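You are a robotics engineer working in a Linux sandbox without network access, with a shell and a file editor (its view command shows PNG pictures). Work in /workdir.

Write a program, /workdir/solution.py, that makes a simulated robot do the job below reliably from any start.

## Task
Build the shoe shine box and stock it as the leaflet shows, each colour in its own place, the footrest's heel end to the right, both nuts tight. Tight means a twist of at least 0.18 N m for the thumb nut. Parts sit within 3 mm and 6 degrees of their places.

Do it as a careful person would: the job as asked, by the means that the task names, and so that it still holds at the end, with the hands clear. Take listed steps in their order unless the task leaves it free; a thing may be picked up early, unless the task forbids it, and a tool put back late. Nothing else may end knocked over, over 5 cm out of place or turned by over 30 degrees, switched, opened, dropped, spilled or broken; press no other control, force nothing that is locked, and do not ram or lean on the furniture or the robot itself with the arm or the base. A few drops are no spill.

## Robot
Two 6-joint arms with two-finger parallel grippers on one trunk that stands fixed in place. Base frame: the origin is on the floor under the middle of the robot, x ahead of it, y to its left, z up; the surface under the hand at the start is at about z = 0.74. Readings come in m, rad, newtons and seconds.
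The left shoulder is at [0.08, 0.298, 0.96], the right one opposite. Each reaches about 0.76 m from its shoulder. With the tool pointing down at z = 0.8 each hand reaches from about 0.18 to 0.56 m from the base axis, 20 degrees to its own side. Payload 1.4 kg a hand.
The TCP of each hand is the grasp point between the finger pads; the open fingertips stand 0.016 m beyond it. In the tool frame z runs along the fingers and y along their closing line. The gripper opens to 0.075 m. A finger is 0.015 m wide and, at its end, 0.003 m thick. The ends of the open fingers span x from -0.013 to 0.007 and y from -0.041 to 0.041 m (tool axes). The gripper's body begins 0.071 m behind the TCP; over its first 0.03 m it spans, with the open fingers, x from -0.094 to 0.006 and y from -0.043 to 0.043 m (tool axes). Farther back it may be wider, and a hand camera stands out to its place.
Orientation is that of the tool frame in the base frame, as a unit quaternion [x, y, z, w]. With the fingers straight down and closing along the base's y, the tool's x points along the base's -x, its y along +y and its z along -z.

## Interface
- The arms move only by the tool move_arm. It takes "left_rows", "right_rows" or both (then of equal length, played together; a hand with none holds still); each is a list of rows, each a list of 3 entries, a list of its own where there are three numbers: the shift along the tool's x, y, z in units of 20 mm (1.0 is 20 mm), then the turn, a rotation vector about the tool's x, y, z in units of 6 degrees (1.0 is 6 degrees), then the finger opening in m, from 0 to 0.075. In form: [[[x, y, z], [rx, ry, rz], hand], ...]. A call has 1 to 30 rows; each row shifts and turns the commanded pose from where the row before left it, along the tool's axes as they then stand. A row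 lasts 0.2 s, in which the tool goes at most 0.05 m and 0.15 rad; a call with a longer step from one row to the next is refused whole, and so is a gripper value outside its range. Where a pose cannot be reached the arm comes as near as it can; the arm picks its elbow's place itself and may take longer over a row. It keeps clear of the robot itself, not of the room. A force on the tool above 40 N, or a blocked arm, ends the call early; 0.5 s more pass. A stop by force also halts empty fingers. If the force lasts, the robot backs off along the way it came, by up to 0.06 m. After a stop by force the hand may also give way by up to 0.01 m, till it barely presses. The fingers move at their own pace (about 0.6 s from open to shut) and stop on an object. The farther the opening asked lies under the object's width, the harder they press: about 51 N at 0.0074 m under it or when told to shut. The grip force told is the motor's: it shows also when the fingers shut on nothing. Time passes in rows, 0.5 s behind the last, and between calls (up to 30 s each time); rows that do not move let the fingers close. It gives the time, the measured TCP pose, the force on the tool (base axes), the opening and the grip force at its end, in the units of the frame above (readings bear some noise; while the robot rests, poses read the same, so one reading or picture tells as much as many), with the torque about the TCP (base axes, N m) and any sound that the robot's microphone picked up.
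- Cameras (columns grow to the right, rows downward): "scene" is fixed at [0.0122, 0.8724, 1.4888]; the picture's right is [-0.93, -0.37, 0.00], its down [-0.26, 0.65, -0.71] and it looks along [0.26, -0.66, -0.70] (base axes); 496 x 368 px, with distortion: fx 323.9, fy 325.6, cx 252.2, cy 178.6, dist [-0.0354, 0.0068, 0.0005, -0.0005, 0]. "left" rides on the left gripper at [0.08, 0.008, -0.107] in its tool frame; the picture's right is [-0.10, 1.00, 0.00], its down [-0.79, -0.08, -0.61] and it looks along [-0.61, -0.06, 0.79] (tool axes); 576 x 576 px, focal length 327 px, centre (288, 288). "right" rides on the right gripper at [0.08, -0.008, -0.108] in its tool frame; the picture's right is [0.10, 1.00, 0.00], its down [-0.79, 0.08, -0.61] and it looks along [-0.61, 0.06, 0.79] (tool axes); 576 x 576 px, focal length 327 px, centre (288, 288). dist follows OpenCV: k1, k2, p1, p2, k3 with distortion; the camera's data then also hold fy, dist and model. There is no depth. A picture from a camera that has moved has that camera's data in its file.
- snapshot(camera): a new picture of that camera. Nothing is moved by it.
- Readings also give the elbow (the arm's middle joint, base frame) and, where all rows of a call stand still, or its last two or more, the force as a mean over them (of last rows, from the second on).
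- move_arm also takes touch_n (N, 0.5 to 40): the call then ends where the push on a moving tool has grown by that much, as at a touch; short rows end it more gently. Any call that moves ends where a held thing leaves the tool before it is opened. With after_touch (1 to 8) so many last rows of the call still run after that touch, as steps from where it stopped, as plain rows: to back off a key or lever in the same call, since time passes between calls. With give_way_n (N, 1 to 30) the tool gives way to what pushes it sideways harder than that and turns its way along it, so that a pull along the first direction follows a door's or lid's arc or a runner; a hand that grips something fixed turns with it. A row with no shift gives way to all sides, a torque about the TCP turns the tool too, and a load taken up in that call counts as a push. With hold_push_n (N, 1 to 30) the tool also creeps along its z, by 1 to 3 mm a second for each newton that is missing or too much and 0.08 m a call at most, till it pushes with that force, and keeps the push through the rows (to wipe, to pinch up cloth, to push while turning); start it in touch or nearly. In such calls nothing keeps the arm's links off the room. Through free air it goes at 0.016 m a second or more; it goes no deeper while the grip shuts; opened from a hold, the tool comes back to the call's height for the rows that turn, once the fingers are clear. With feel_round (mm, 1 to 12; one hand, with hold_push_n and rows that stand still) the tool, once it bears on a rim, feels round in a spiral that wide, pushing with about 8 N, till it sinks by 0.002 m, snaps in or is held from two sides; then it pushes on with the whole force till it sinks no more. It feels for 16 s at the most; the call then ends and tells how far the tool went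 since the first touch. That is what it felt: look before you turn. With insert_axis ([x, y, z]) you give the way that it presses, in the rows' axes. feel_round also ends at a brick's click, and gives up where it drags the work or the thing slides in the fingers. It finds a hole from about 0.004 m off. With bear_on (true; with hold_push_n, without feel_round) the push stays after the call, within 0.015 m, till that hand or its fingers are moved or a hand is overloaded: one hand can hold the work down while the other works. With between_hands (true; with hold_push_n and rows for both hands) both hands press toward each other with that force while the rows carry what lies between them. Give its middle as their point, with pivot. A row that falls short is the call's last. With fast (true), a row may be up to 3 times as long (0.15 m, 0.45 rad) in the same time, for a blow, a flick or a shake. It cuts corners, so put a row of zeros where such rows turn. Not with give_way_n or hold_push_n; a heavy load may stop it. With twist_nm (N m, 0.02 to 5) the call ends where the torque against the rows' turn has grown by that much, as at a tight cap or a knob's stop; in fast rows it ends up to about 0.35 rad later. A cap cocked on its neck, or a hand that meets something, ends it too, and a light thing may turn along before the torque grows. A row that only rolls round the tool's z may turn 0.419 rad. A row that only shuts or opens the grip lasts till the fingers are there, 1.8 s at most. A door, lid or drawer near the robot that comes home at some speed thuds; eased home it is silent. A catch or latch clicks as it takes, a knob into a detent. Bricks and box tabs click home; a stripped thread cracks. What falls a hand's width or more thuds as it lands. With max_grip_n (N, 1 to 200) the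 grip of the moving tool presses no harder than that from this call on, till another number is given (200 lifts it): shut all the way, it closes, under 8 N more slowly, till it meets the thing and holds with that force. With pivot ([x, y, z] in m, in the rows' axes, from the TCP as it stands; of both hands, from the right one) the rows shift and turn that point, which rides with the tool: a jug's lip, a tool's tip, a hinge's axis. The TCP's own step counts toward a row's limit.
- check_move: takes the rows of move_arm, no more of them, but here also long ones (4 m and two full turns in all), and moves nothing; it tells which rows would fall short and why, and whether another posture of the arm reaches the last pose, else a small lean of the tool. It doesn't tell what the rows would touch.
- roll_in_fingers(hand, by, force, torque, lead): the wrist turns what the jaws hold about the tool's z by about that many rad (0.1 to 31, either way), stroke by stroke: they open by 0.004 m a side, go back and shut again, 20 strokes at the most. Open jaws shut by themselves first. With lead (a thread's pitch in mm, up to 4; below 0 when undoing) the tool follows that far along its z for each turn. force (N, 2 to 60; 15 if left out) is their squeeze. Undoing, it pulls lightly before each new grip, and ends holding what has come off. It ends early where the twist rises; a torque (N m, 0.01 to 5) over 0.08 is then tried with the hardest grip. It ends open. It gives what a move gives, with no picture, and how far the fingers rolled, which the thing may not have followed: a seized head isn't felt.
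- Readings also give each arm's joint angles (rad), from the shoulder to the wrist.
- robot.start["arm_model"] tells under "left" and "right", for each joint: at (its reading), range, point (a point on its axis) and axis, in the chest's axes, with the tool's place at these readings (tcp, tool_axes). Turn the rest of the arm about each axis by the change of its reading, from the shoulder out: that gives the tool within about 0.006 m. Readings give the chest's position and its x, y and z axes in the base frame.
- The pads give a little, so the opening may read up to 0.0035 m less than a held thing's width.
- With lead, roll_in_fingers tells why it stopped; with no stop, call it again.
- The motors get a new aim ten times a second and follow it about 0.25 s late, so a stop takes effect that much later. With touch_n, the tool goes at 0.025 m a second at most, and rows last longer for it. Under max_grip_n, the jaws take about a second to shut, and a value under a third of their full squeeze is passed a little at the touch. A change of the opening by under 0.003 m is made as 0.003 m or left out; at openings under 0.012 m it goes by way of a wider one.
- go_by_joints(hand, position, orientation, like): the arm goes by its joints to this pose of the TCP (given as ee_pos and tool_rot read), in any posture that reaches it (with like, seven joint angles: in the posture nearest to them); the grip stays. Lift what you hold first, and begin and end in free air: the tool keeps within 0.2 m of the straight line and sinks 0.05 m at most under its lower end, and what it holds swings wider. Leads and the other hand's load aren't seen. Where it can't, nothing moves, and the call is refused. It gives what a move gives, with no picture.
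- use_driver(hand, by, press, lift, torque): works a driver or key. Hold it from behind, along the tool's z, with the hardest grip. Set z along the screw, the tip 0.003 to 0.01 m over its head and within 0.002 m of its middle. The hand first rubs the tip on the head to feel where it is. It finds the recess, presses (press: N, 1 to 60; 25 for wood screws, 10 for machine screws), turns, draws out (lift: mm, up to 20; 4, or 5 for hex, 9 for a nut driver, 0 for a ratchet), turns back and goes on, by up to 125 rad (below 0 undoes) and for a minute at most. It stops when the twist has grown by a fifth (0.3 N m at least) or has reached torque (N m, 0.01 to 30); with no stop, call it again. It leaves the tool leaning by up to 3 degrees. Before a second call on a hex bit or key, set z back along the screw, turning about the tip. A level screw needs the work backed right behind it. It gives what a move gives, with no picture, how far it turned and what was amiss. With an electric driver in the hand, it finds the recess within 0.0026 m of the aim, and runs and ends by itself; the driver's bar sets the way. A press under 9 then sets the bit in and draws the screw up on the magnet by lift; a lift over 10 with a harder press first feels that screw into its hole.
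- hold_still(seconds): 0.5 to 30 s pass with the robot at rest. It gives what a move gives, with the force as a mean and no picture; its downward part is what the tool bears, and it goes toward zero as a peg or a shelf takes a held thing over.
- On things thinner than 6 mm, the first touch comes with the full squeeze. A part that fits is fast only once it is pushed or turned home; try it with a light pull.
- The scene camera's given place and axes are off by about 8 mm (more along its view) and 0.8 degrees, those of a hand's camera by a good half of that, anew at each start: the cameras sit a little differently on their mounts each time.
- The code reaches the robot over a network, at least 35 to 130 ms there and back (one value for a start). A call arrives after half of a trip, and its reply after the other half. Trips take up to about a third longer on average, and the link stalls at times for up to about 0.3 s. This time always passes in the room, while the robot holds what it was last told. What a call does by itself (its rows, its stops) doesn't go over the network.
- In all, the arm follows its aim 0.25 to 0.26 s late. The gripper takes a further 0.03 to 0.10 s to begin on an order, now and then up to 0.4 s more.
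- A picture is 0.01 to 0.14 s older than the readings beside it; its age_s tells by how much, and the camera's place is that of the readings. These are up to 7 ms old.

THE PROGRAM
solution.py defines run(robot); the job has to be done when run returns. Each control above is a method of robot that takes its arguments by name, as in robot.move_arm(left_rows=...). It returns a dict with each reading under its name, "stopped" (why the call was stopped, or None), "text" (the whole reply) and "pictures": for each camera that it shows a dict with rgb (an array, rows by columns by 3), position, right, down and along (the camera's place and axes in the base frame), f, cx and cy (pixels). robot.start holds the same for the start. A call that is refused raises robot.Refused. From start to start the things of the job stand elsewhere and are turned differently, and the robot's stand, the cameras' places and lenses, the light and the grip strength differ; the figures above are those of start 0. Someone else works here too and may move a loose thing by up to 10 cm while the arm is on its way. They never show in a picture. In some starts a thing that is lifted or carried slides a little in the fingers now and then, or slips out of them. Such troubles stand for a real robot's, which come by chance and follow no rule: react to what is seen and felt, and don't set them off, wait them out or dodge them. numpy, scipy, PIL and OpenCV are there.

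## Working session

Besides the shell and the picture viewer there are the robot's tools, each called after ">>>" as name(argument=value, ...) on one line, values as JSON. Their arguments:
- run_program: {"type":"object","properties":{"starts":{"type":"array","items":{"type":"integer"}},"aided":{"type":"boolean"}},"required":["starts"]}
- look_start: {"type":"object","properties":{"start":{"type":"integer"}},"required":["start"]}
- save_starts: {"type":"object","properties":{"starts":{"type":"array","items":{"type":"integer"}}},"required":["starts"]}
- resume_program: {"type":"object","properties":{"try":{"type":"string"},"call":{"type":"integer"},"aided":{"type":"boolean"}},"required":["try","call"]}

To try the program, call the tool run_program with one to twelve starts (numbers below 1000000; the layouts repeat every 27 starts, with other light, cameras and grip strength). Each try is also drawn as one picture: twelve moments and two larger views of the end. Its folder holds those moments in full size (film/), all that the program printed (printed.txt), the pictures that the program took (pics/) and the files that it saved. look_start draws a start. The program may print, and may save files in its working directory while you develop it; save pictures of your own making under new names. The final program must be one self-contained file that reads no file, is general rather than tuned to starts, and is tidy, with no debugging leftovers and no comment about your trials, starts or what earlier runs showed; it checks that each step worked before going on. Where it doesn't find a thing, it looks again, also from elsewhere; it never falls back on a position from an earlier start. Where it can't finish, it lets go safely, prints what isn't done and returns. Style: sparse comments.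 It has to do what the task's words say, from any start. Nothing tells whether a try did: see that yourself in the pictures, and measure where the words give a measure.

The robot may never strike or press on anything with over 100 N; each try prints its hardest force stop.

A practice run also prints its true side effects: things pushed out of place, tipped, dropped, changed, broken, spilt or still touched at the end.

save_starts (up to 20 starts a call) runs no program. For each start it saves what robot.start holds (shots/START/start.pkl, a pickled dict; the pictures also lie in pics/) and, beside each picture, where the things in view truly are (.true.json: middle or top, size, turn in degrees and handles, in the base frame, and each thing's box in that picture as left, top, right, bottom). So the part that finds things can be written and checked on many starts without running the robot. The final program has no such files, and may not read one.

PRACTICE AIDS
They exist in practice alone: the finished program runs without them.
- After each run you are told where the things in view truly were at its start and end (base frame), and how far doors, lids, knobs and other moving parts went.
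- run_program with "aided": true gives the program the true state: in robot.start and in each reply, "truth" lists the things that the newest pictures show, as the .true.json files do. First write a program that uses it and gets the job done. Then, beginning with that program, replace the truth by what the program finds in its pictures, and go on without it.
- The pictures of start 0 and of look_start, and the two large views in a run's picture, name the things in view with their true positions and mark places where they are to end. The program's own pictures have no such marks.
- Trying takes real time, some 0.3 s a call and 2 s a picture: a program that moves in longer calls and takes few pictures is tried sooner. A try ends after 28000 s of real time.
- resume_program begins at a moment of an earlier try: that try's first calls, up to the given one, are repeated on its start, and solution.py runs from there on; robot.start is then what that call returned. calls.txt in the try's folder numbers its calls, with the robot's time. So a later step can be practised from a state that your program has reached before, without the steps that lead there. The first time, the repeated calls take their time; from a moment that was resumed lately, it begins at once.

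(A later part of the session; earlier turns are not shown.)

>>> run_program(starts=[152,153,154,155,156,157,158,170,175,180,197,202])

```text
start 152: the program ran to its end; ended at 1729 s after 770 calls; force stops 0; side effects: none; picture: runs/039_start152/film.png
truly, at the start (base frame, m): shine box middle [0.474, 0.047, 0.76], turned -83.0 degrees; long divider middle [0.371, 0.489, 0.761], turned -169.0 degrees; short divider middle [0.306, 0.43, 0.761], turned -79.0 degrees; upright middle [0.419, 0.402, 0.814], turned -79.0 degrees; short divider middle [0.453, 0.46, 0.761], turned -79.0 degrees; upright middle [0.502, 0.419, 0.814], turned -79.0 degrees; footrest middle [0.405, 0.318, 0.767], turned 11.0 degrees; cream jar middle [0.457, -0.334, 0.767], turned -119.0 degrees; cream jar middle [0.387, -0.204, 0.767], turned -31.0 degrees; cream jar middle [0.47, -0.403, 0.767], turned -69.0 degrees; cream jar middle [0.378, -0.313, 0.767], turned -4.0 degrees; dauber middle [0.394, -0.361, 0.785], turned 101.0 degrees; dauber middle [0.443, -0.191, 0.783], turned 159.0 degrees; shine brush middle [0.538, -0.283, 0.768], turned 11.0 degrees; shine brush middle [0.554, -0.37, 0.768], turned 11.0 degrees; shine brush middle [0.522, -0.197, 0.768], turned 11.0 degrees
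truly, at the end (base frame, m): shine box middle [0.376, 0.011, 0.76], turned -93.0 degrees; short divider middle [0.404, -0.035, 0.765], turned -92.0 degrees; upright middle [0.369, -0.142, 0.819], turned 86.0 degrees; short divider middle [0.408, 0.054, 0.765], turned -93.0 degrees; upright middle [0.384, 0.164, 0.819], turned -94.0 degrees; footrest middle [0.376, 0.012, 0.875], turned -93.0 degrees; cream jar middle [0.318, 0.089, 0.785], turned -13.0 degrees; cream jar middle [0.315, 0.04, 0.785], turned 30.0 degrees; cream jar middle [0.313, -0.01, 0.785], turned 6.0 degrees; cream jar middle [0.31, -0.06, 0.785], turned -78.0 degrees; dauber middle [0.319, 0.133, 0.791], turned 117.0 degrees; dauber middle [0.308, -0.105, 0.791], turned 86.0 degrees; shine brush middle [0.377, 0.099, 0.773], turned 88.0 degrees; shine brush middle [0.376, 0.011, 0.773], turned 87.0 degrees; shine brush middle [0.372, -0.078, 0.773], turned 88.0 degrees; lace box middle [0.44, 0.098, 0.781], turned -93.0 degrees
The box is built and stocked, and both nuts are tight.
770 calls 4774s

start 153: the program ran to its end; ended at 1683 s after 795 calls; force stops 0; side effects: none; picture: runs/039_start153/film.png
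truly, at the start (base frame, m): shine box middle [0.42, 0.033, 0.76], turned -175.0 degrees; long divider middle [0.437, 0.406, 0.761], turned 175.0 degrees; short divider middle [0.358, 0.368, 0.761], turned -95.0 degrees; upright middle [0.458, 0.309, 0.814], turned -95.0 degrees; short divider middle [0.508, 0.355, 0.761], turned -95.0 degrees; upright middle [0.593, 0.379, 0.812], turned 177.0 degrees; footrest middle [0.421, 0.232, 0.767], turned -5.0 degrees; cream jar middle [0.357, -0.419, 0.767], turned -130.0 degrees; cream jar middle [0.357, -0.279, 0.767], turned -105.0 degrees; cream jar middle [0.356, -0.489, 0.767], turned -80.0 degrees; cream jar middle [0.357, -0.349, 0.767], turned -55.0 degrees; dauber middle [0.29, -0.434, 0.785], turned 90.0 degrees; dauber middle [0.288, -0.283, 0.783], turned -24.0 degrees; shine brush middle [0.446, -0.385, 0.768], turned 0.0 degrees; shine brush middle [0.445, -0.473, 0.768], turned 0.0 degrees; shine brush middle [0.446, -0.297, 0.768], turned 0.0 degrees
truly, at the end (base frame, m): shine box middle [0.386, 0.005, 0.76], turned -89.0 degrees; long divider middle [0.417, 0.005, 0.765], turned 91.0 degrees; short divider middle [0.416, 0.049, 0.765], turned -89.0 degrees; upright middle [0.388, -0.148, 0.819], turned 89.0 degrees; short divider middle [0.417, -0.039, 0.765], turned -90.0 degrees; upright middle [0.385, 0.158, 0.819], turned 89.0 degrees; footrest middle [0.387, 0.005, 0.875], turned -89.0 degrees; cream jar middle [0.323, 0.079, 0.785], turned -157.0 degrees; cream jar middle [0.323, 0.029, 0.785], turned -42.0 degrees; cream jar middle [0.325, -0.02, 0.785], turned 13.0 degrees; cream jar middle [0.324, -0.071, 0.785], turned -112.0 degrees; dauber middle [0.322, 0.123, 0.791], turned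 124.0 degrees; dauber middle [0.325, -0.114, 0.791], turned 69.0 degrees; shine brush middle [0.385, 0.095, 0.773], turned 91.0 degrees; shine brush middle [0.386, 0.005, 0.773], turned 91.0 degrees; shine brush middle [0.387, -0.083, 0.773], turned 91.0 degrees
The box is built and stocked, and both nuts are tight.
795 calls 4617s

start 154: the program ran to its end; ended at 1601 s after 769 calls; force stops 0; side effects: none; picture: runs/039_start154/film.png
truly, at the start (base frame, m): shine box middle [0.419, -0.089, 0.76], turned 24.0 degrees; long divider middle [0.465, 0.359, 0.761], turned 173.0 degrees; short divider middle [0.385, 0.324, 0.761], turned -97.0 degrees; upright middle [0.446, 0.263, 0.812], turned -22.0 degrees; short divider middle [0.534, 0.306, 0.761], turned -97.0 degrees; upright middle [0.568, 0.251, 0.814], turned -97.0 degrees; footrest middle [0.444, 0.185, 0.767], turned -7.0 degrees; cream jar middle [0.322, -0.46, 0.767], turned -135.0 degrees; cream jar middle [0.299, -0.32, 0.767], turned -171.0 degrees; cream jar middle [0.316, -0.53, 0.767], turned -85.0 degrees; cream jar middle [0.328, -0.39, 0.767], turned -60.0 degrees; dauber middle [0.254, -0.469, 0.785], turned 85.0 degrees; dauber middle [0.262, -0.37, 0.785], turned 85.0 degrees; shine brush middle [0.425, -0.431, 0.768], turned -123.0 degrees; shine brush middle [0.406, -0.52, 0.768], turned -5.0 degrees; shine brush middle [0.421, -0.345, 0.768], turned -5.0 degrees
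truly, at the end (base frame, m): shine box middle [0.384, -0.043, 0.76], turned -90.0 degrees; long divider middle [0.414, -0.043, 0.765], turned 90.0 degrees; short divider middle [0.414, 0.001, 0.765], turned -90.0 degrees; upright middle [0.383, -0.196, 0.819], turned -91.0 degrees; short divider middle [0.414, -0.088, 0.765], turned -91.0 degrees; upright middle [0.385, 0.11, 0.819], turned -91.0 degrees; footrest middle [0.384, -0.042, 0.875], turned -90.0 degrees; cream jar middle [0.322, 0.034, 0.785], turned -69.0 degrees; cream jar middle [0.321, -0.016, 0.785], turned -76.0 degrees; cream jar middle [0.321, -0.067, 0.785], turned -139.0 degrees; cream jar middle [0.321, -0.117, 0.785], turned -114.0 degrees; dauber middle [0.321, 0.077, 0.791], turned 90.0 degrees; dauber middle [0.32, -0.161, 0.791], turned 61.0 degrees; shine brush middle [0.384, 0.046, 0.773], turned -91.0 degrees; shine brush middle [0.384, -0.042, 0.773], turned 90.0 degrees; shine brush middle [0.383, -0.132, 0.773], turned 90.0 degrees
The box is built and stocked, and both nuts are tight.
769 calls 4396s

start 155: the program ran to its end; ended at 1858 s after 889 calls; force stops 0; side effects: none; picture: runs/039_start155/film.png
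truly, at the start (base frame, m): shine box middle [0.563, 0.105, 0.76], turned -72.0 degrees; long divider middle [0.44, 0.529, 0.761], turned -169.0 degrees; short divider middle [0.375, 0.47, 0.761], turned -79.0 degrees; upright middle [0.488, 0.441, 0.814], turned -79.0 degrees; short divider middle [0.522, 0.499, 0.761], turned -79.0 degrees; upright middle [0.571, 0.458, 0.814], turned -79.0 degrees; footrest middle [0.474, 0.357, 0.767], turned 11.0 degrees; cream jar middle [0.546, -0.296, 0.767], turned -118.0 degrees; cream jar middle [0.474, -0.161, 0.767], turned 46.0 degrees; cream jar middle [0.56, -0.365, 0.767], turned -68.0 degrees; cream jar middle [0.532, -0.228, 0.767], turned -43.0 degrees; dauber middle [0.483, -0.324, 0.785], turned 102.0 degrees; dauber middle [0.459, -0.265, 0.783], turned 53.0 degrees; shine brush middle [0.626, -0.244, 0.768], turned 12.0 degrees; shine brush middle [0.644, -0.33, 0.768], turned 12.0 degrees; shine brush middle [0.608, -0.158, 0.768], turned 12.0 degrees
truly, at the end (base frame, m): shine box middle [0.43, 0.044, 0.76], turned -89.0 degrees; short divider middle [0.461, 0.001, 0.765], turned -89.0 degrees; upright middle [0.433, -0.109, 0.819], turned -90.0 degrees; short divider middle [0.46, 0.089, 0.765], turned -89.0 degrees; upright middle [0.428, 0.197, 0.819], turned -90.0 degrees; footrest middle [0.431, 0.045, 0.875], turned -89.0 degrees; cream jar middle [0.367, 0.118, 0.785], turned -40.0 degrees; cream jar middle [0.368, 0.069, 0.785], turned -10.0 degrees; cream jar middle [0.369, 0.019, 0.785], turned 161.0 degrees; dauber middle [0.366, 0.162, 0.791], turned 121.0 degrees; dauber middle [0.369, -0.075, 0.791], turned 162.0 degrees; shine brush middle [0.428, 0.133, 0.773], turned 91.0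 degrees; shine brush middle [0.429, 0.045, 0.773], turned 90.0 degrees; shine brush middle [0.43, -0.044, 0.773], turned 90.0 degrees; lace box middle [0.489, 0.134, 0.781], turned 91.0 degrees; wipes box middle [0.492, -0.044, 0.781], turned 91.0 degrees
The box is built and stocked, and both nuts are tight.
889 calls 4946s

start 156: the program ran to its end; ended at 1783 s after 803 calls; force stops 0; side effects: none; picture: runs/039_start156/film.png
truly, at the start (base frame, m): shine box middle [0.47, -0.027, 0.76], turned 1.0 degrees; long divider middle [0.546, 0.398, 0.761], turned 165.0 degrees; short divider middle [0.462, 0.374, 0.761], turned -105.0 degrees; upright middle [0.55, 0.298, 0.814], turned -105.0 degrees; short divider middle [0.607, 0.335, 0.761], turned -105.0 degrees; upright middle [0.632, 0.276, 0.814], turned -105.0 degrees; footrest middle [0.5, 0.229, 0.767], turned -15.0 degrees; cream jar middle [0.329, -0.405, 0.767], turned -139.0 degrees; cream jar middle [0.351, -0.267, 0.767], turned -114.0 degrees; cream jar middle [0.318, -0.474, 0.767], turned -89.0 degrees; cream jar middle [0.34, -0.336, 0.767], turned -64.0 degrees; dauber middle [0.26, -0.409, 0.785], turned 81.0 degrees; dauber middle [0.276, -0.31, 0.785], turned 81.0 degrees; shine brush middle [0.422, -0.384, 0.768], turned -9.0 degrees; shine brush middle [0.408, -0.471, 0.768], turned -9.0 degrees; shine brush middle [0.436, -0.317, 0.768], turned 160.0 degrees
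truly, at the end (base frame, m): shine box middle [0.381, -0.003, 0.76], turned -90.0 degrees; long divider middle [0.411, -0.003, 0.765], turned 89.0 degrees; short divider middle [0.41, -0.048, 0.765], turned -90.0 degrees; upright middle [0.38, -0.156, 0.82], turned 89.0 degrees; short divider middle [0.412, 0.041, 0.765], turned -90.0 degrees; upright middle [0.382, 0.15, 0.82], turned -91.0 degrees; footrest middle [0.381, -0.004, 0.875], turned -90.0 degrees; cream jar middle [0.319, 0.072, 0.785], turned -158.0 degrees; cream jar middle [0.319, 0.023, 0.785], turned -162.0 degrees; cream jar middle [0.319, -0.027, 0.785], turned -34.0 degrees; cream jar middle [0.318, -0.077, 0.785], turned 37.0 degrees; dauber middle [0.319, 0.117, 0.791], turned 123.0 degrees; dauber middle [0.317, -0.121, 0.791], turned 152.0 degrees; shine brush middle [0.38, 0.087, 0.773], turned 89.0 degrees; shine brush middle [0.381, -0.004, 0.773], turned 89.0 degrees; shine brush middle [0.38, -0.091, 0.773], turned -90.0 degrees
The box is built and stocked, and both nuts are tight.
803 calls 4820s

start 157: the program ran to its end; ended at 1827 s after 830 calls; force stops 0; side effects: none; picture: runs/039_start157/film.png
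truly, at the start (base frame, m): shine box middle [0.398, 0.024, 0.76], turned 25.0 degrees; long divider middle [0.325, 0.428, 0.761], turned -171.0 degrees; short divider middle [0.258, 0.372, 0.761], turned -81.0 degrees; upright middle [0.343, 0.355, 0.812], turned 112.0 degrees; short divider middle [0.406, 0.396, 0.761], turned -81.0 degrees; upright middle [0.454, 0.353, 0.814], turned -81.0 degrees; footrest middle [0.353, 0.256, 0.767], turned 9.0 degrees; cream jar middle [0.395, -0.382, 0.767], turned -120.0 degrees; cream jar middle [0.328, -0.252, 0.767], turned -178.0 degrees; cream jar middle [0.407, -0.451, 0.767], turned -70.0 degrees; cream jar middle [0.383, -0.313, 0.767], turned -45.0 degrees; dauber middle [0.331, -0.408, 0.785], turned 100.0 degrees; dauber middle [0.553, -0.29, 0.783], turned -164.0 degrees; shine brush middle [0.477, -0.333, 0.768], turned 10.0 degrees; shine brush middle [0.492, -0.42, 0.768], turned 10.0 degrees; shine brush middle [0.462, -0.246, 0.768], turned 10.0 degrees
truly, at the end (base frame, m): shine box middle [0.383, -0.004, 0.76], turned -89.0 degrees; long divider middle [0.413, -0.004, 0.765], turned 91.0 degrees; short divider middle [0.412, 0.04, 0.765], turned -89.0 degrees; upright middle [0.38, 0.149, 0.82], turned 90.0 degrees; short divider middle [0.414, -0.049, 0.765], turned -89.0 degrees; upright middle [0.385, -0.158, 0.82], turned -90.0 degrees; footrest middle [0.384, -0.005, 0.875], turned -89.0 degrees; cream jar middle [0.318, 0.069, 0.785], turned -129.0 degrees; cream jar middle [0.32, 0.02, 0.785], turned 113.0 degrees; cream jar middle [0.321, -0.03, 0.785], turned -139.0 degrees; cream jar middle [0.321, -0.08, 0.785], turned -114.0 degrees; dauber middle [0.317, 0.113, 0.791], turned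 31.0 degrees; dauber middle [0.322, -0.124, 0.791], turned -21.0 degrees; shine brush middle [0.381, 0.085, 0.773], turned 90.0 degrees; shine brush middle [0.381, -0.005, 0.773], turned 91.0 degrees; shine brush middle [0.384, -0.093, 0.773], turned 91.0 degrees
The box is built and stocked, and both nuts are tight.
830 calls 4953s

start 158: the program ran to its end; ended at 1691 s after 831 calls; force stops 0; side effects: none; picture: runs/039_start158/film.png
truly, at the start (base frame, m): shine box middle [0.508, -0.136, 0.76], turned -105.0 degrees; long divider middle [0.541, 0.3, 0.761], turned 169.0 degrees; short divider middle [0.459, 0.269, 0.761], turned -101.0 degrees; upright middle [0.553, 0.201, 0.814], turned -101.0 degrees; short divider middle [0.606, 0.241, 0.761], turned -101.0 degrees; upright middle [0.636, 0.185, 0.814], turned -101.0 degrees; footrest middle [0.508, 0.128, 0.767], turned -11.0 degrees; cream jar middle [0.279, -0.462, 0.767], turned -144.0 degrees; cream jar middle [0.314, -0.326, 0.767], turned -119.0 degrees; cream jar middle [0.262, -0.53, 0.767], turned -94.0 degrees; cream jar middle [0.297, -0.394, 0.767], turned -69.0 degrees; dauber middle [0.211, -0.46, 0.785], turned 76.0 degrees; dauber middle [0.249, -0.323, 0.783], turned 124.0 degrees; shine brush middle [0.374, -0.45, 0.768], turned -14.0 degrees; shine brush middle [0.353, -0.535, 0.768], turned -14.0 degrees; shine brush middle [0.396, -0.364, 0.768], turned -14.0 degrees
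truly, at the end (base frame, m): shine box middle [0.37, -0.092, 0.76], turned -89.0 degrees; long divider middle [0.399, -0.091, 0.765], turned 91.0 degrees; short divider middle [0.401, -0.135, 0.765], turned -89.0 degrees; upright middle [0.372, -0.245, 0.819], turned -90.0 degrees; short divider middle [0.399, -0.047, 0.765], turned -89.0 degrees; upright middle [0.367, 0.061, 0.819], turned -90.0 degrees; footrest middle [0.368, -0.091, 0.875], turned -89.0 degrees; cream jar middle [0.306, -0.018, 0.785], turned -161.0 degrees; cream jar middle [0.306, -0.067, 0.785], turned -165.0 degrees; cream jar middle [0.308, -0.118, 0.785], turned -141.0 degrees; cream jar middle [0.308, -0.168, 0.785], turned -116.0 degrees; dauber middle [0.304, 0.026, 0.791], turned 90.0 degrees; dauber middle [0.309, -0.211, 0.791], turned 77.0 degrees; shine brush middle [0.367, -0.003, 0.773], turned 91.0 degrees; shine brush middle [0.369, -0.092, 0.773], turned 91.0 degrees; shine brush middle [0.371, -0.181, 0.773], turned 91.0 degrees
The box is built and stocked, and both nuts are tight.
831 calls 4603s

start 170: the program ran to its end; ended at 1850 s after 897 calls; force stops 0; side effects: none; picture: runs/039_start170/film.png
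truly, at the start (base frame, m): shine box middle [0.481, 0.002, 0.76], turned -8.0 degrees; long divider middle [0.584, 0.408, 0.761], turned 172.0 degrees; short divider middle [0.504, 0.374, 0.761], turned -98.0 degrees; upright middle [0.601, 0.31, 0.814], turned -98.0 degrees; short divider middle [0.652, 0.353, 0.761], turned -98.0 degrees; upright middle [0.685, 0.298, 0.814], turned -98.0 degrees; footrest middle [0.56, 0.235, 0.767], turned -8.0 degrees; cream jar middle [0.349, -0.383, 0.767], turned -142.0 degrees; cream jar middle [0.379, -0.247, 0.767], turned -117.0 degrees; cream jar middle [0.335, -0.452, 0.767], turned -92.0 degrees; cream jar middle [0.35, -0.312, 0.767], turned 128.0 degrees; dauber middle [0.281, -0.384, 0.785], turned 78.0 degrees; dauber middle [0.304, -0.245, 0.783], turned -147.0 degrees; shine brush middle [0.444, -0.368, 0.768], turned -12.0 degrees; shine brush middle [0.425, -0.454, 0.768], turned -12.0 degrees; shine brush middle [0.463, -0.282, 0.768], turned -12.0 degrees
truly, at the end (base frame, m): shine box middle [0.399, -0.013, 0.76], turned -91.0 degrees; long divider middle [0.429, -0.014, 0.765], turned 89.0 degrees; short divider middle [0.428, -0.058, 0.765], turned -91.0 degrees; upright middle [0.396, -0.166, 0.819], turned -92.0 degrees; short divider middle [0.43, 0.03, 0.765], turned -91.0 degrees; upright middle [0.403, 0.14, 0.819], turned -93.0 degrees; footrest middle [0.4, -0.014, 0.875], turned -91.0 degrees; cream jar middle [0.339, 0.064, 0.785], turned -164.0 degrees; cream jar middle [0.338, 0.014, 0.785], turned -168.0 degrees; cream jar middle [0.336, -0.037, 0.785], turned 7.0 degrees; cream jar middle [0.335, -0.087, 0.785], turned 77.0 degrees; dauber middle [0.339, 0.108, 0.791], turned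 -34.0 degrees; dauber middle [0.333, -0.13, 0.791], turned 131.0 degrees; shine brush middle [0.401, 0.076, 0.773], turned 89.0 degrees; shine brush middle [0.4, -0.013, 0.773], turned 89.0 degrees; shine brush middle [0.396, -0.101, 0.773], turned 88.0 degrees
The box is built and stocked, and both nuts are tight.
897 calls 4980s

start 175: the program ran to its end; ended at 1600 s after 759 calls; force stops 0; side effects: none; picture: runs/039_start175/film.png
truly, at the start (base frame, m): shine box middle [0.464, -0.005, 0.76], turned -91.0 degrees; long divider middle [0.334, 0.413, 0.761], turned -171.0 degrees; short divider middle [0.267, 0.358, 0.761], turned -81.0 degrees; upright middle [0.378, 0.324, 0.814], turned -81.0 degrees; short divider middle [0.415, 0.38, 0.761], turned -81.0 degrees; upright middle [0.462, 0.336, 0.814], turned -81.0 degrees; footrest middle [0.36, 0.24, 0.767], turned 9.0 degrees; cream jar middle [0.355, -0.391, 0.767], turned -125.0 degrees; cream jar middle [0.307, -0.243, 0.767], turned -18.0 degrees; cream jar middle [0.361, -0.46, 0.767], turned -75.0 degrees; cream jar middle [0.348, -0.321, 0.767], turned -50.0 degrees; dauber middle [0.289, -0.412, 0.785], turned 95.0 degrees; dauber middle [0.287, -0.348, 0.783], turned 166.0 degrees; shine brush middle [0.44, -0.348, 0.768], turned 5.0 degrees; shine brush middle [0.448, -0.435, 0.768], turned 5.0 degrees; shine brush middle [0.432, -0.26, 0.768], turned 5.0 degrees
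truly, at the end (base frame, m): shine box middle [0.376, -0.003, 0.76], turned -92.0 degrees; long divider middle [0.406, -0.004, 0.765], turned 88.0 degrees; short divider middle [0.408, 0.041, 0.765], turned -92.0 degrees; upright middle [0.37, -0.156, 0.82], turned -93.0 degrees; short divider middle [0.404, -0.049, 0.765], turned -92.0 degrees; upright middle [0.382, 0.15, 0.82], turned -94.0 degrees; footrest middle [0.376, -0.004, 0.875], turned -92.0 degrees; cream jar middle [0.316, 0.075, 0.785], turned -164.0 degrees; cream jar middle [0.315, 0.025, 0.785], turned -87.0 degrees; cream jar middle [0.312, -0.024, 0.785], turned -144.0 degrees; cream jar middle [0.31, -0.076, 0.785], turned -119.0 degrees; dauber middle [0.318, 0.119, 0.791], turned -4.0 degrees; dauber middle [0.309, -0.119, 0.791], turned 126.0 degrees; shine brush middle [0.38, 0.087, 0.773], turned 88.0 degrees; shine brush middle [0.376, -0.004, 0.773], turned 88.0 degrees; shine brush middle [0.373, -0.092, 0.773], turned 88.0 degrees
The box is built and stocked, and both nuts are tight.
759 calls 4577s

start 180: the program ran to its end; ended at 1787 s after 878 calls; force stops 0; side effects: none; picture: runs/039_start180/film.png
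truly, at the start (base frame, m): shine box middle [0.42, 0.033, 0.76], turned -175.0 degrees; long divider middle [0.437, 0.406, 0.761], turned 175.0 degrees; short divider middle [0.358, 0.368, 0.761], turned -95.0 degrees; upright middle [0.458, 0.309, 0.814], turned -95.0 degrees; short divider middle [0.508, 0.355, 0.761], turned -95.0 degrees; upright middle [0.593, 0.379, 0.812], turned 177.0 degrees; footrest middle [0.421, 0.232, 0.767], turned -5.0 degrees; cream jar middle [0.357, -0.419, 0.767], turned -130.0 degrees; cream jar middle [0.357, -0.279, 0.767], turned -105.0 degrees; cream jar middle [0.356, -0.489, 0.767], turned -80.0 degrees; cream jar middle [0.357, -0.349, 0.767], turned -55.0 degrees; dauber middle [0.29, -0.434, 0.785], turned 90.0 degrees; dauber middle [0.288, -0.283, 0.783], turned -24.0 degrees; shine brush middle [0.446, -0.385, 0.768], turned 0.0 degrees; shine brush middle [0.445, -0.473, 0.768], turned 0.0 degrees; shine brush middle [0.446, -0.297, 0.768], turned 0.0 degrees
truly, at the end (base frame, m): shine box middle [0.379, 0.007, 0.76], turned -90.0 degrees; long divider middle [0.409, 0.007, 0.765], turned 90.0 degrees; short divider middle [0.409, 0.051, 0.765], turned -90.0 degrees; upright middle [0.38, -0.146, 0.819], turned 89.0 degrees; short divider middle [0.41, -0.038, 0.765], turned -90.0 degrees; upright middle [0.378, 0.16, 0.819], turned 89.0 degrees; footrest middle [0.379, 0.007, 0.875], turned -89.0 degrees; cream jar middle [0.316, 0.08, 0.785], turned -157.0 degrees; cream jar middle [0.315, 0.03, 0.785], turned -12.0 degrees; cream jar middle [0.317, -0.02, 0.785], turned 13.0 degrees; cream jar middle [0.317, -0.07, 0.785], turned -112.0 degrees; dauber middle [0.315, 0.124, 0.791], turned -177.0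 degrees; dauber middle [0.317, -0.113, 0.791], turned 99.0 degrees; shine brush middle [0.377, 0.097, 0.773], turned 91.0 degrees; shine brush middle [0.379, 0.006, 0.773], turned 90.0 degrees; shine brush middle [0.38, -0.082, 0.773], turned 90.0 degrees
The box is built and stocked, and both nuts are tight.
878 calls 4861s

start 197: the program ran to its end; ended at 1780 s after 832 calls; force stops 0; side effects: none; picture: runs/039_start197/film.png
truly, at the start (base frame, m): shine box middle [0.481, 0.002, 0.76], turned -8.0 degrees; long divider middle [0.584, 0.408, 0.761], turned 172.0 degrees; short divider middle [0.504, 0.374, 0.761], turned -98.0 degrees; upright middle [0.601, 0.31, 0.814], turned -98.0 degrees; short divider middle [0.652, 0.353, 0.761], turned -98.0 degrees; upright middle [0.685, 0.298, 0.814], turned -98.0 degrees; footrest middle [0.56, 0.235, 0.767], turned -8.0 degrees; cream jar middle [0.349, -0.383, 0.767], turned -142.0 degrees; cream jar middle [0.379, -0.247, 0.767], turned -117.0 degrees; cream jar middle [0.335, -0.452, 0.767], turned -92.0 degrees; cream jar middle [0.35, -0.312, 0.767], turned 128.0 degrees; dauber middle [0.281, -0.384, 0.785], turned 78.0 degrees; dauber middle [0.304, -0.245, 0.783], turned -147.0 degrees; shine brush middle [0.444, -0.368, 0.768], turned -12.0 degrees; shine brush middle [0.425, -0.454, 0.768], turned -12.0 degrees; shine brush middle [0.463, -0.282, 0.768], turned -12.0 degrees
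truly, at the end (base frame, m): shine box middle [0.41, 0.0, 0.76], turned -92.0 degrees; long divider middle [0.44, -0.001, 0.765], turned 88.0 degrees; short divider middle [0.439, -0.046, 0.765], turned -92.0 degrees; upright middle [0.405, -0.153, 0.819], turned -93.0 degrees; short divider middle [0.442, 0.043, 0.765], turned -92.0 degrees; upright middle [0.415, 0.153, 0.819], turned -93.0 degrees; footrest middle [0.411, 0.0, 0.875], turned -92.0 degrees; cream jar middle [0.349, 0.076, 0.785], turned -164.0 degrees; cream jar middle [0.348, 0.026, 0.785], turned -168.0 degrees; cream jar middle [0.347, -0.024, 0.785], turned -144.0 degrees; cream jar middle [0.346, -0.074, 0.785], turned 77.0 degrees; dauber middle [0.351, 0.12, 0.791], turned 174.0 degrees; dauber middle [0.343, -0.118, 0.791], turned -138.0 degrees; shine brush middle [0.415, 0.091, 0.773], turned 89.0 degrees; shine brush middle [0.412, 0.0, 0.773], turned 88.0 degrees; shine brush middle [0.407, -0.089, 0.773], turned 88.0 degrees
The box is built and stocked, and both nuts are tight.
832 calls 4830s

start 202: the program ran to its end; ended at 1562 s after 720 calls; force stops 0; side effects: none; picture: runs/039_start202/film.png
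truly, at the start (base frame, m): shine box middle [0.464, -0.005, 0.76], turned -91.0 degrees; long divider middle [0.334, 0.413, 0.761], turned -171.0 degrees; short divider middle [0.267, 0.358, 0.761], turned -81.0 degrees; upright middle [0.378, 0.324, 0.814], turned -81.0 degrees; short divider middle [0.415, 0.38, 0.761], turned -81.0 degrees; upright middle [0.462, 0.336, 0.814], turned -81.0 degrees; footrest middle [0.36, 0.24, 0.767], turned 9.0 degrees; cream jar middle [0.355, -0.391, 0.767], turned -125.0 degrees; cream jar middle [0.307, -0.243, 0.767], turned -18.0 degrees; cream jar middle [0.361, -0.46, 0.767], turned -75.0 degrees; cream jar middle [0.348, -0.321, 0.767], turned -50.0 degrees; dauber middle [0.289, -0.412, 0.785], turned 95.0 degrees; dauber middle [0.287, -0.348, 0.783], turned 166.0 degrees; shine brush middle [0.44, -0.348, 0.768], turned 5.0 degrees; shine brush middle [0.448, -0.435, 0.768], turned 5.0 degrees; shine brush middle [0.432, -0.26, 0.768], turned 5.0 degrees
truly, at the end (base frame, m): shine box middle [0.381, -0.001, 0.76], turned -91.0 degrees; long divider middle [0.41, -0.001, 0.765], turned 89.0 degrees; short divider middle [0.411, 0.044, 0.765], turned -91.0 degrees; upright middle [0.377, -0.154, 0.819], turned -93.0 degrees; short divider middle [0.409, -0.046, 0.765], turned -91.0 degrees; upright middle [0.384, 0.152, 0.819], turned -92.0 degrees; footrest middle [0.381, 0.001, 0.875], turned -91.0 degrees; cream jar middle [0.32, 0.076, 0.785], turned -133.0 degrees; cream jar middle [0.319, 0.027, 0.785], turned -86.0 degrees; cream jar middle [0.317, -0.025, 0.785], turned -143.0 degrees; cream jar middle [0.317, -0.074, 0.785], turned -118.0 degrees; dauber middle [0.321, 0.121, 0.791], turned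 27.0 degrees; dauber middle [0.316, -0.118, 0.791], turned 67.0 degrees; shine brush middle [0.382, 0.088, 0.773], turned 89.0 degrees; shine brush middle [0.381, -0.002, 0.773], turned 89.0 degrees; shine brush middle [0.379, -0.089, 0.773], turned 89.0 degrees
The box is built and stocked, and both nuts are tight.
720 calls 4397s
```

```bash
cd /workdir && cat dev/truth.py && ls runs/039_start152 && cp -r src tmp/src_v10 && for d in runs/039_*; do echo "== $d"; grep -E "TROUBLE|PLAN none|thud|crack" $d/log.txt | cut -c1-170; done
```

```text
import numpy as np,sys
SEATS={'box':[(0,0)],'ld':[(0,30)],'sd':[(44.5,30),(-44.5,30)],'up':[(153.2,0),(-153.2,0)],'fr':[(0,0)],'jar':[(x,-63.1) for x in(-75.1,-25,25,75.1)],'db':[(-119.15,-63.1),(119.15,-63.1)],
 'br':[(x,-.25) for x in(-89.05,0,89.05)],'ct':[(x,60.25) for x in(-89.05,0,89.05)]}
def errors(line):
    w=line.split(); yaw=np.radians(float(w[0])); items=[];k=None
    for t in w[1:]:
        if t in SEATS: k=t
        else: items.append((k,np.array(eval(t),float)))
    c=items[0][1]
    for _ in range(3):
        R=np.array([[np.cos(yaw),-np.sin(yaw)],[np.sin(yaw),np.cos(yaw)]]); out=[]
        for k,p in items:
            l=(p-c)@R; s=np.array(min(SEATS[k],key=lambda s:np.linalg.norm(l-s))); out.append((k,s,l-s))
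        A=np.vstack([[[1,0,-s[1]],[0,1,s[0]]] for k,s,e in out if k not in('br','ct')]); b=np.concatenate([e for k,s,e in out if k not in('br','ct')])
        W=np.repeat([{'box':3,'ld':2,'sd':2,'up':2}.get(k,1) for k,s,e in out if k not in('br','ct')],2)
        d=np.linalg.lstsq(A*W[:,None],b*W,rcond=None)[0]; c=c+R@d[:2]; yaw+=d[2]
    return out
T={81:'-97 box 361,193 sd 386,146 396,234 up 343,41 379,345 fr 361,193 jar 307,275 302,225 296,176 290,126 db 313,319 285,83 br 371,281 361,193 350,105 ct 431,275',
92:'-98 box 351,154 ld 381,150 sd 374,106 387,194 up 329,3 373,305 fr 350,153 jar 300,237 292,189 286,138 278,89 db 305,281 271,45 br 363,242 350,154 337,65',
105:'-92 box 387,85 ld 417,84 sd 416,39 419,128 up 381,-67 393,238 fr 386,85 jar 328,164 325,113 324,64 322,14 db 330,207 320,-31 br 390,174 388,86 383,-3',
95:'-91 box 428,-16 ld 458,-17 sd 458,-61 459,27 up 425,-169 431,137 fr 427,-16 jar 367,61 365,10 366,-40 365,-90 db 368,104 364,-134 br 428,73 428,-16 427,-105',
86:'-89 box 373,-1 up 375,-154 372,152 fr 373,0 jar 310,74 311,24 311,-26 311,-77 db 309,117 311,-121 br 374,88 373,-1 374,-90 ct 434,88 433,-1 434,-91',
88:'-90 box 383,-8 ld 413,-8 sd 413,-53 413,36 up 383,-161 382,145 fr 383,-9 jar 320,67 320,17 320,-33 320,-84 db 320,110 320,-127 br 381,80 382,-8 382,-97',
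98:'-87 box 389,13 ld 419,14 sd 421,-30 417,58 up 397,-140 382,166 fr 389,12 jar 324,84 325,36 328,-14 330,-64 db 322,130 332,-109 br 386,101 389,13 394,-77',
102:'-90 box 376,3 ld 406,3 sd 406,-42 406,47 up 376,156 fr 376,2 jar 314,78 313,29 313,-22 314,-72 db 314,122 313,-117 br 375,90 376,3 375,-86 ct 436,90',
101:'-89 box 433,45 up 437,-107 430,198 fr 434,45 jar 369,118 370,69 372,19 373,-31 db 369,163 372,-75 br 431,133 435,45 435,-44 ct 491,136 493,45 495,-44',
90:'-89 box 405,25 up 407,-128 403,178 fr 406,25 jar 343,50 343,-1 343,-51 db 344,-95 br 405,26 406,-64 ct 467,-63',
93:'-91 box 377,-77 ld 407,-77 sd 407,-33 406,-122 up 374,-230 379,76 fr 376,-76 jar 315,0 315,-50 314,-100 313,-150 db 316,44 312,-194 br 377,14 376,-77 374,-166',
104:'-89 box 373,-88 ld 403,-87 sd 404,-131 402,-43 up 376,-240 370,65 fr 372,-89 jar 309,-13 310,-63 311,-114 311,-164 db 307,30 313,-208 br 370,2 372,-87 375,-176'}
if __name__=='__main__':
  for l in sys.argv[1:] or T.values():
    o=errors(l); print(' '.join(f'{k}{s[0]:.0f}({e[0]:.1f},{e[1]:.1f})' for k,s,e in o if k in('br','ct')),'| worst',max((round(float(np.linalg.norm(e)),1),k) for k,s,e in o))
box.pk
calls.txt
film
film.png
log.txt
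pics
printed.txt
s125.pk
s157.pk
s184.pk
s209.pk
s234.pk
s313.pk
s337.pk
s362.pk
s386.pk
s405.pk
s424.pk
s452.pk
s482.pk
s503.pk
s541.pk
s570.pk
s590.pk
s672.pk
s757.pk
s80.pk
solution.py
states.pk
== runs/039_start152
[337] PLAN none
== runs/039_start153
== runs/039_start154
== runs/039_start155
[344] TROUBLE fitting the flask the right arm was stopped: stopped in row 5 (right hand): the held thing left the tool; the commanded pose is now the measured one
[483] TROUBLE fitting the brown jar the right arm was stopped: stopped in row 4 (right hand): the held thing left the tool; the commanded pose is now the measured one
== runs/039_start156
[156] TROUBLE fitting the black brush the right arm was stopped: stopped in row 6 (right hand): the held thing left the tool; the commanded pose is now the measured one
[264] TROUBLE fitting the blue carton the right arm was stopped: stopped in row 6 (right hand): the held thing left the tool; the commanded pose is now the measured one
[429] TROUBLE fitting the oxblood jar the right arm was stopped: stopped in row 8 (right hand): the held thing left the tool; the commanded pose is now the measured one
== runs/039_start157
[327] TROUBLE fitting the flask the right arm was stopped: stopped in row 5 (right hand): the held thing left the tool; the commanded pose is now the measured one
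== runs/039_start158
== runs/039_start170
[601] TROUBLE fitting the upright the upright was missed
[782] TROUBLE fitting the nut the left arm was stopped: stopped in row 6 (left hand): the held thing left the tool; the commanded pose is now the measured one
== runs/039_start175
== runs/039_start180
[173] TROUBLE fitting the black brush the left arm was stopped: it fell short
[179] TROUBLE fitting the black brush the right arm was stopped: it fell short
[185] TROUBLE fitting the black brush the right arm was stopped: it fell short
[191] TROUBLE fitting the black brush the right arm was stopped: it fell short
[197] TROUBLE fitting the black brush the right arm was stopped: it fell short
[203] TROUBLE fitting the black brush the right arm was stopped: it fell short
[209] TROUBLE fitting the black brush the right arm was stopped: it fell short
[215] TROUBLE fitting the black brush the right arm was stopped: it fell short
== runs/039_start197
[244] TROUBLE fitting the blue carton the blue carton was missed
== runs/039_start202
```

View /workdir/runs/039_start175/film.png

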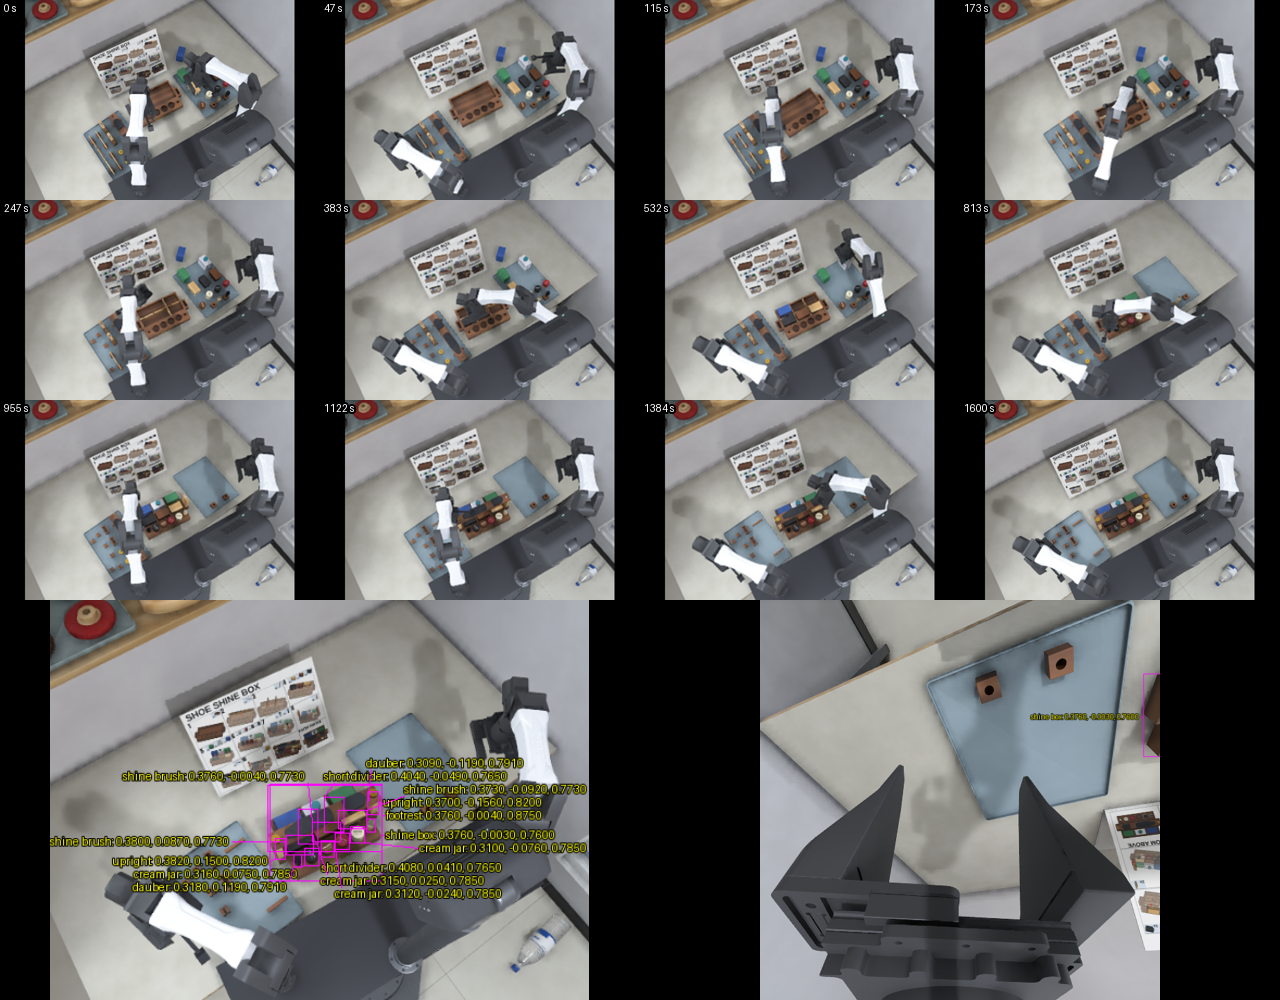

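```bash
cd /workdir && awk -F'[][]' '$2>=160 && $2<=232' runs/039_start180/log.txt | cut -c1-330 | head -90; sed -n '170,182p' runs/039_start180/calls.txt | cut -c1-200
```

```text
[160] track right black brush q 0.84 n 67 s 2 [-0.3  0.  -0.8 -2.  17.2 -6.2]
[160] in hand [-2.7  0.1 -0.6  2.8 11.1  5.6]
[161] glide ["right", "brush", 0.184, [951.0, 1082.0, -966.9, 1263.9, 73.8, -672.0], [1147.4, 583.9, -1089.1, 561.5, 76.2, -442.5], [-2.3, 17.6, -21.9, 11.2, -3.7, -0.5], [-1.5, 2.0, -3.2, 2.2, 1.3, -2.1], [6.7, 12.0, 7.8, 5.1, 7.0, 6.3], [-1.5, -2.2, -5.5, 1.8, 0.3, -2.3]]
[162] track right box q 0.94 n 248 s 11 [ 0.2 -0.5 -0.7 -1.9  1.1 -4.6]
[162] track right parts tray q 0.90 n 141 s 6 [ 0.8 -0.3 -0.2 -0.4  0.1 -2.2]
[162] track right black brush q 0.76 n 67 s 4 [0.  0.2 0.2 2.1 0.8 2.5]
[163] glide ["right", "brush", 0.034, [945.6, 1100.7, -875.9, 1171.1, 66.7, -667.0], [-2.3, 10.4, 93.5, -93.4, -6.9, 6.7], [0.5, -9.0, 2.7, -0.9, -0.5, 1.9], [-1.8, 3.0, -4.2, 3.2, 0.9, -2.1], [6.6, 12.5, 8.3, 5.6, 6.8, 6.4], [-1.8, -0.3, -5.9, 3.0, 0.1, -2.3]]
[164] track right box q 0.93 n 241 s 3 [-0.3  0.6  0.   0.7 -0.1 -1. ]
[164] track right parts tray q 0.86 n 55 s 2 [ 0.2 -0.2 -0.2  0.   0.5 -0.9]
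[164] track right black brush q 0.75 n 67 s 3 [-0.1  0.2  0.1  3.   0.2  0.9]
[164] low [ 2.   0.3 32.  -5.  -4.2 -1.5]
[164]   inch [ 2.3  0.1 -0. ] 1.0 [-5.7  6.7 -0. ]
[165] glide False
[165]   inch [ 1.5 -0.4 -0. ] 5.6 [-4.9  0.   0. ]
[166] glide False
[166]   inch [ 0.5  0.4 -0. ] 3.5 [-0.  0.  0.]
[167] glide False
[167]   sunk -5.4
[167] tried [  0.6   0.4  25.6 -11.2 -12.1  -0.3] [ 3.2  3.9 -0.7]
[168] glide False
[169] track right box q 0.88 n 249 s 11 [-0.6  1.4  0.5  1.9 -0.7 -0.1]
[169] REFIT black brush q 0.73 -> 0.90 [-0.3  0.6 -0.2 -3.1  6.2  7.7]
[169] track right black brush q 0.87 n 60 s 1 [-0.  -0.6  0.3 20.2  0.9 -3.1]
[170]   said move_arm left hand out of reach, approached as far as the arm can: row 17 (row 17: the arm would meet the other arm; short by 0.025 m and 0.0 rad)
[172]   said move_arm left hand out of reach, approached as far as the arm can: row 1 (row 1: the arm would meet the other arm; short by 0.013 m and 0.035 rad)
[173] TROUBLE fitting the black brush the left arm was stopped: it fell short
[176]   said move_arm right hand out of reach, approached as far as the arm can: row 1 (row 1: the arm would meet the other arm; short by 0.01 m and 0.017 rad)
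[177] PLAN black brush 2.0 right [-3.3 -0.2 50. ] 47.3 6.4 (0, 0) False False
[178]   said move_arm right hand out of reach, approached as far as the arm can: row 1 (row 1: the arm would meet the other arm; short by 0.015 m and 0.017 rad)
[179] TROUBLE fitting the black brush the right arm was stopped: it fell short
[182]   said move_arm right hand out of reach, approached as far as the arm can: row 1 (row 1: the arm would meet the other arm; short by 0.011 m and 0.017 rad)
[183] PLAN black brush 2.3 right [-3.3 -0.2 50. ] 47.3 6.4 (0, 0) [ 540. -140.  740.] False
[184]   said move_arm right hand out of reach, approached as far as the arm can: row 1 (row 1: the arm would meet the other arm; short by 0.02 m and 0.017 rad)
[185] TROUBLE fitting the black brush the right arm was stopped: it fell short
[188]   said move_arm right hand out of reach, approached as far as the arm can: row 1 (row 1: the arm would meet the other arm; short by 0.01 m and 0.017 rad)
[189] PLAN black brush 2.0 right [-3.3 -0.2 50. ] 47.3 6.4 (0, 0) False False
[190]   said move_arm right hand out of reach, approached as far as the arm can: row 1 (row 1: the arm would meet the other arm; short by 0.016 m and 0.017 rad)
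[191] TROUBLE fitting the black brush the right arm was stopped: it fell short
[194]   said move_arm right hand out of reach, approached as far as the arm can: row 1 (row 1: the arm would meet the other arm; short by 0.012 m and 0.017 rad)
[195] PLAN black brush 2.0 right [-3.3 -0.2 50. ] 47.3 6.4 (0, 0) False False
[196]   said move_arm right hand out of reach, approached as far as the arm can: row 1 (row 1: the arm would meet the other arm; short by 0.017 m and 0.017 rad)
[197] TROUBLE fitting the black brush the right arm was stopped: it fell short
[200]   said move_arm right hand out of reach, approached as far as the arm can: row 1 (row 1: the arm would meet the other arm; short by 0.011 m and 0.017 rad)
[201] PLAN black brush 2.3 right [-3.3 -0.2 50. ] 47.3 6.4 (0, 0) [ 540. -140.  740.] False
[202]   said move_arm right hand out of reach, approached as far as the arm can: row 2 (row 2: the arm would meet the other arm; short by 0.012 m and 0.0 rad)
[203] TROUBLE fitting the black brush the right arm was stopped: it fell short
[206]   said move_arm right hand out of reach, approached as far as the arm can: row 1 (row 1: the arm would meet the other arm; short by 0.01 m and 0.017 rad)
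[207] PLAN black brush 2.0 right [-3.3 -0.2 50. ] 47.3 6.4 (0, 0) False False
[208]   said move_arm right hand out of reach, approached as far as the arm can: row 1 (row 1: the arm would meet the other arm; short by 0.015 m and 0.035 rad)
[209] TROUBLE fitting the black brush the right arm was stopped: it fell short
[212]   said move_arm right hand out of reach, approached as far as the arm can: row 1 (row 1: the arm would meet the other arm; short by 0.009 m and 0.017 rad)
[213] PLAN black brush 2.0 right [-3.3 -0.2 50. ] 47.3 6.4 (0, 0) False False
[214]   said move_arm right hand out of reach, approached as far as the arm can: row 1 (row 1: the arm would meet the other arm; short by 0.015 m and 0.035 rad)
[215] TROUBLE fitting the black brush the right arm was stopped: it fell short
[218]   said move_arm right hand out of reach, approached as far as the arm can: row 1 (row 1: the arm would meet the other arm; short by 0.01 m and 0.017 rad)
[219] PLAN black brush 2.3 right [-3.3 -0.2 50. ] 47.3 6.4 (0, 0) [ 540. -160.  740.] False
[220] glide ["right", "brush", -0.109, [337.6, 1030.3, -699.4, 1094.3, 52.3, -749.1], [5.1, -102.5, 334.2, -223.7, 1.3, 3.6], [6.6, -17.4, 35.7, -32.7, -3.2, 6.2], [-1.8, 3.0, -3.9, 3.1, 0.9, -2.1], [6.6, 12.5, 8.5, 5.7, 6.8, 6.4], [-1.8, 0.6, -5.1, 3.0, 0.1, -2.2]]
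[221] track right box q 0.85 n 149 s 10 [ 0.9  0.8  0.3  1.2 -3.4  1.9]
[221] track right black brush q 0.85 n 67 s 5 [ 0.1  0.5 -0.1 -0.3  0.4 -0.2]
[222] glide ["left", null, -0.295, [-851.5, 282.8, 48.5, 964.5, 527.5, -888.0], [399.6, 514.9, -81.2, -245.5, 204.7, -441.6], [3.8, 1.8, 0.2, 2.3, 2.2, 1.4], [0.6, -1.6, 0.5, -2.0, -0.0, 0.8], [5.5, 12.2, 9.4, 8.0, 7.6, 7.6], [0.6, -0.2, 1.6, -1.5, -1.6, 0.7]]
[223] track left box q 0.94 n 412 s 4 [-0.4 -0.8  0.4 -0.8 -0.2 -2.3]
[223] track left parts tray q 0.85 n 113 s 0 [ 0.1 -0.  -0.  -0.1  0.3 -0.4]
[223] track left black brush q 0.86 n 60 s 2 [-0.1 -0.8  1.2 -2.5 -1.2  0.3]
[224] glide ["left", null, -0.301, [569.4, -24.1, 116.9, 1449.9, -24.5, 239.1], [1416.9, -289.3, 51.7, 486.3, -546.8, 1120.7], [-3.5, 18.4, -17.6, 1.2, -1.1, -4.6], [1.1, -1.4, 0.6, -1.7, 0.2, 1.0], [5.7, 12.3, 9.4, 7.9, 7.8, 7.5], [1.1, -0.6, 1.4, -2.3, 0.1, 1.0]]
[225] glide ["right", "brush", 0.064, [339.3, 1059.7, -621.2, 976.3, 50.9, -746.9], [4.5, 21.4, 111.9, -149.1, -1.9, 4.8], [4.5, -9.3, 33.6, -30.8, -0.2, 3.5], [-1.8, 2.0, -2.9, 2.1, 0.9, -2.1], [6.6, 13.0, 9.0, 6.1, 6.8, 6.4], [-1.8, -1.4, -4.7, 1.9, -0.3, -2.3]]
[228] glide ["right", null, 0.246, [336.8, 1049.6, -722.0, 1096.7, 50.8, -748.9], [-1.7, -27.9, -87.5, 114.7, 0.0, -0.9], [-0.9, -15.7, 16.5, -5.8, 1.9, 0.2], [-1.8, 1.1, -1.9, 1.1, 0.9, -2.1], [6.6, 12.5, 9.5, 6.6, 6.8, 6.4], [-1.8, -0.4, -2.7, 1.1, 0.4, -2.2]]
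[229] track right box q 0.87 n 106 s 4 [ 0.8  0.6  0.4  0.7 -2.3 -0.2]
[229] track right black brush q 0.86 n 89 s 8 [  1.2   1.9  -1.6   2.6 -18.8  -0.6]
[229] PLAN black brush 2.0 right [-1.   0.  50.4] 48.0 7.0 (0, 0) False False
[231] glide ["right", null, 0.418, [338.4, 1001.5, -667.0, 1061.1, 59.6, -747.0], [3.1, -54.7, 60.3, -37.1, 7.8, 3.2], [1.9, -6.2, 5.6, -1.7, 1.5, 1.8], [-1.8, 0.1, -1.0, 0.5, 0.9, -2.1], [6.6, 13.0, 9.0, 6.3, 6.8, 6.4], [-1.8, -2.4, -2.3, 0.2, 0.1, -2.3]]
[232] track right box q 0.89 n 132 s 4 [ 1.1  0.1  0.2  0.6 -2.1 -1.4]
[232] track right black brush q 0.88 n 89 s 9 [ 0.7  0.5 -1.6 -0.8 -1.8 -0. ]
170 366.5 s move_arm
171 367.4 s move_arm
172 368.4 s go_by_joints
173 369.2 s move_arm
174 370.0 s go_by_joints
175 370.8 s move_arm
176 371.6 s go_by_joints
177 372.4 s go_by_joints
178 373.2 s go_by_joints
179 374.0 s move_arm
180 374.8 s go_by_joints
181 376.4 s move_arm
182 377.2 s go_by_joints
```

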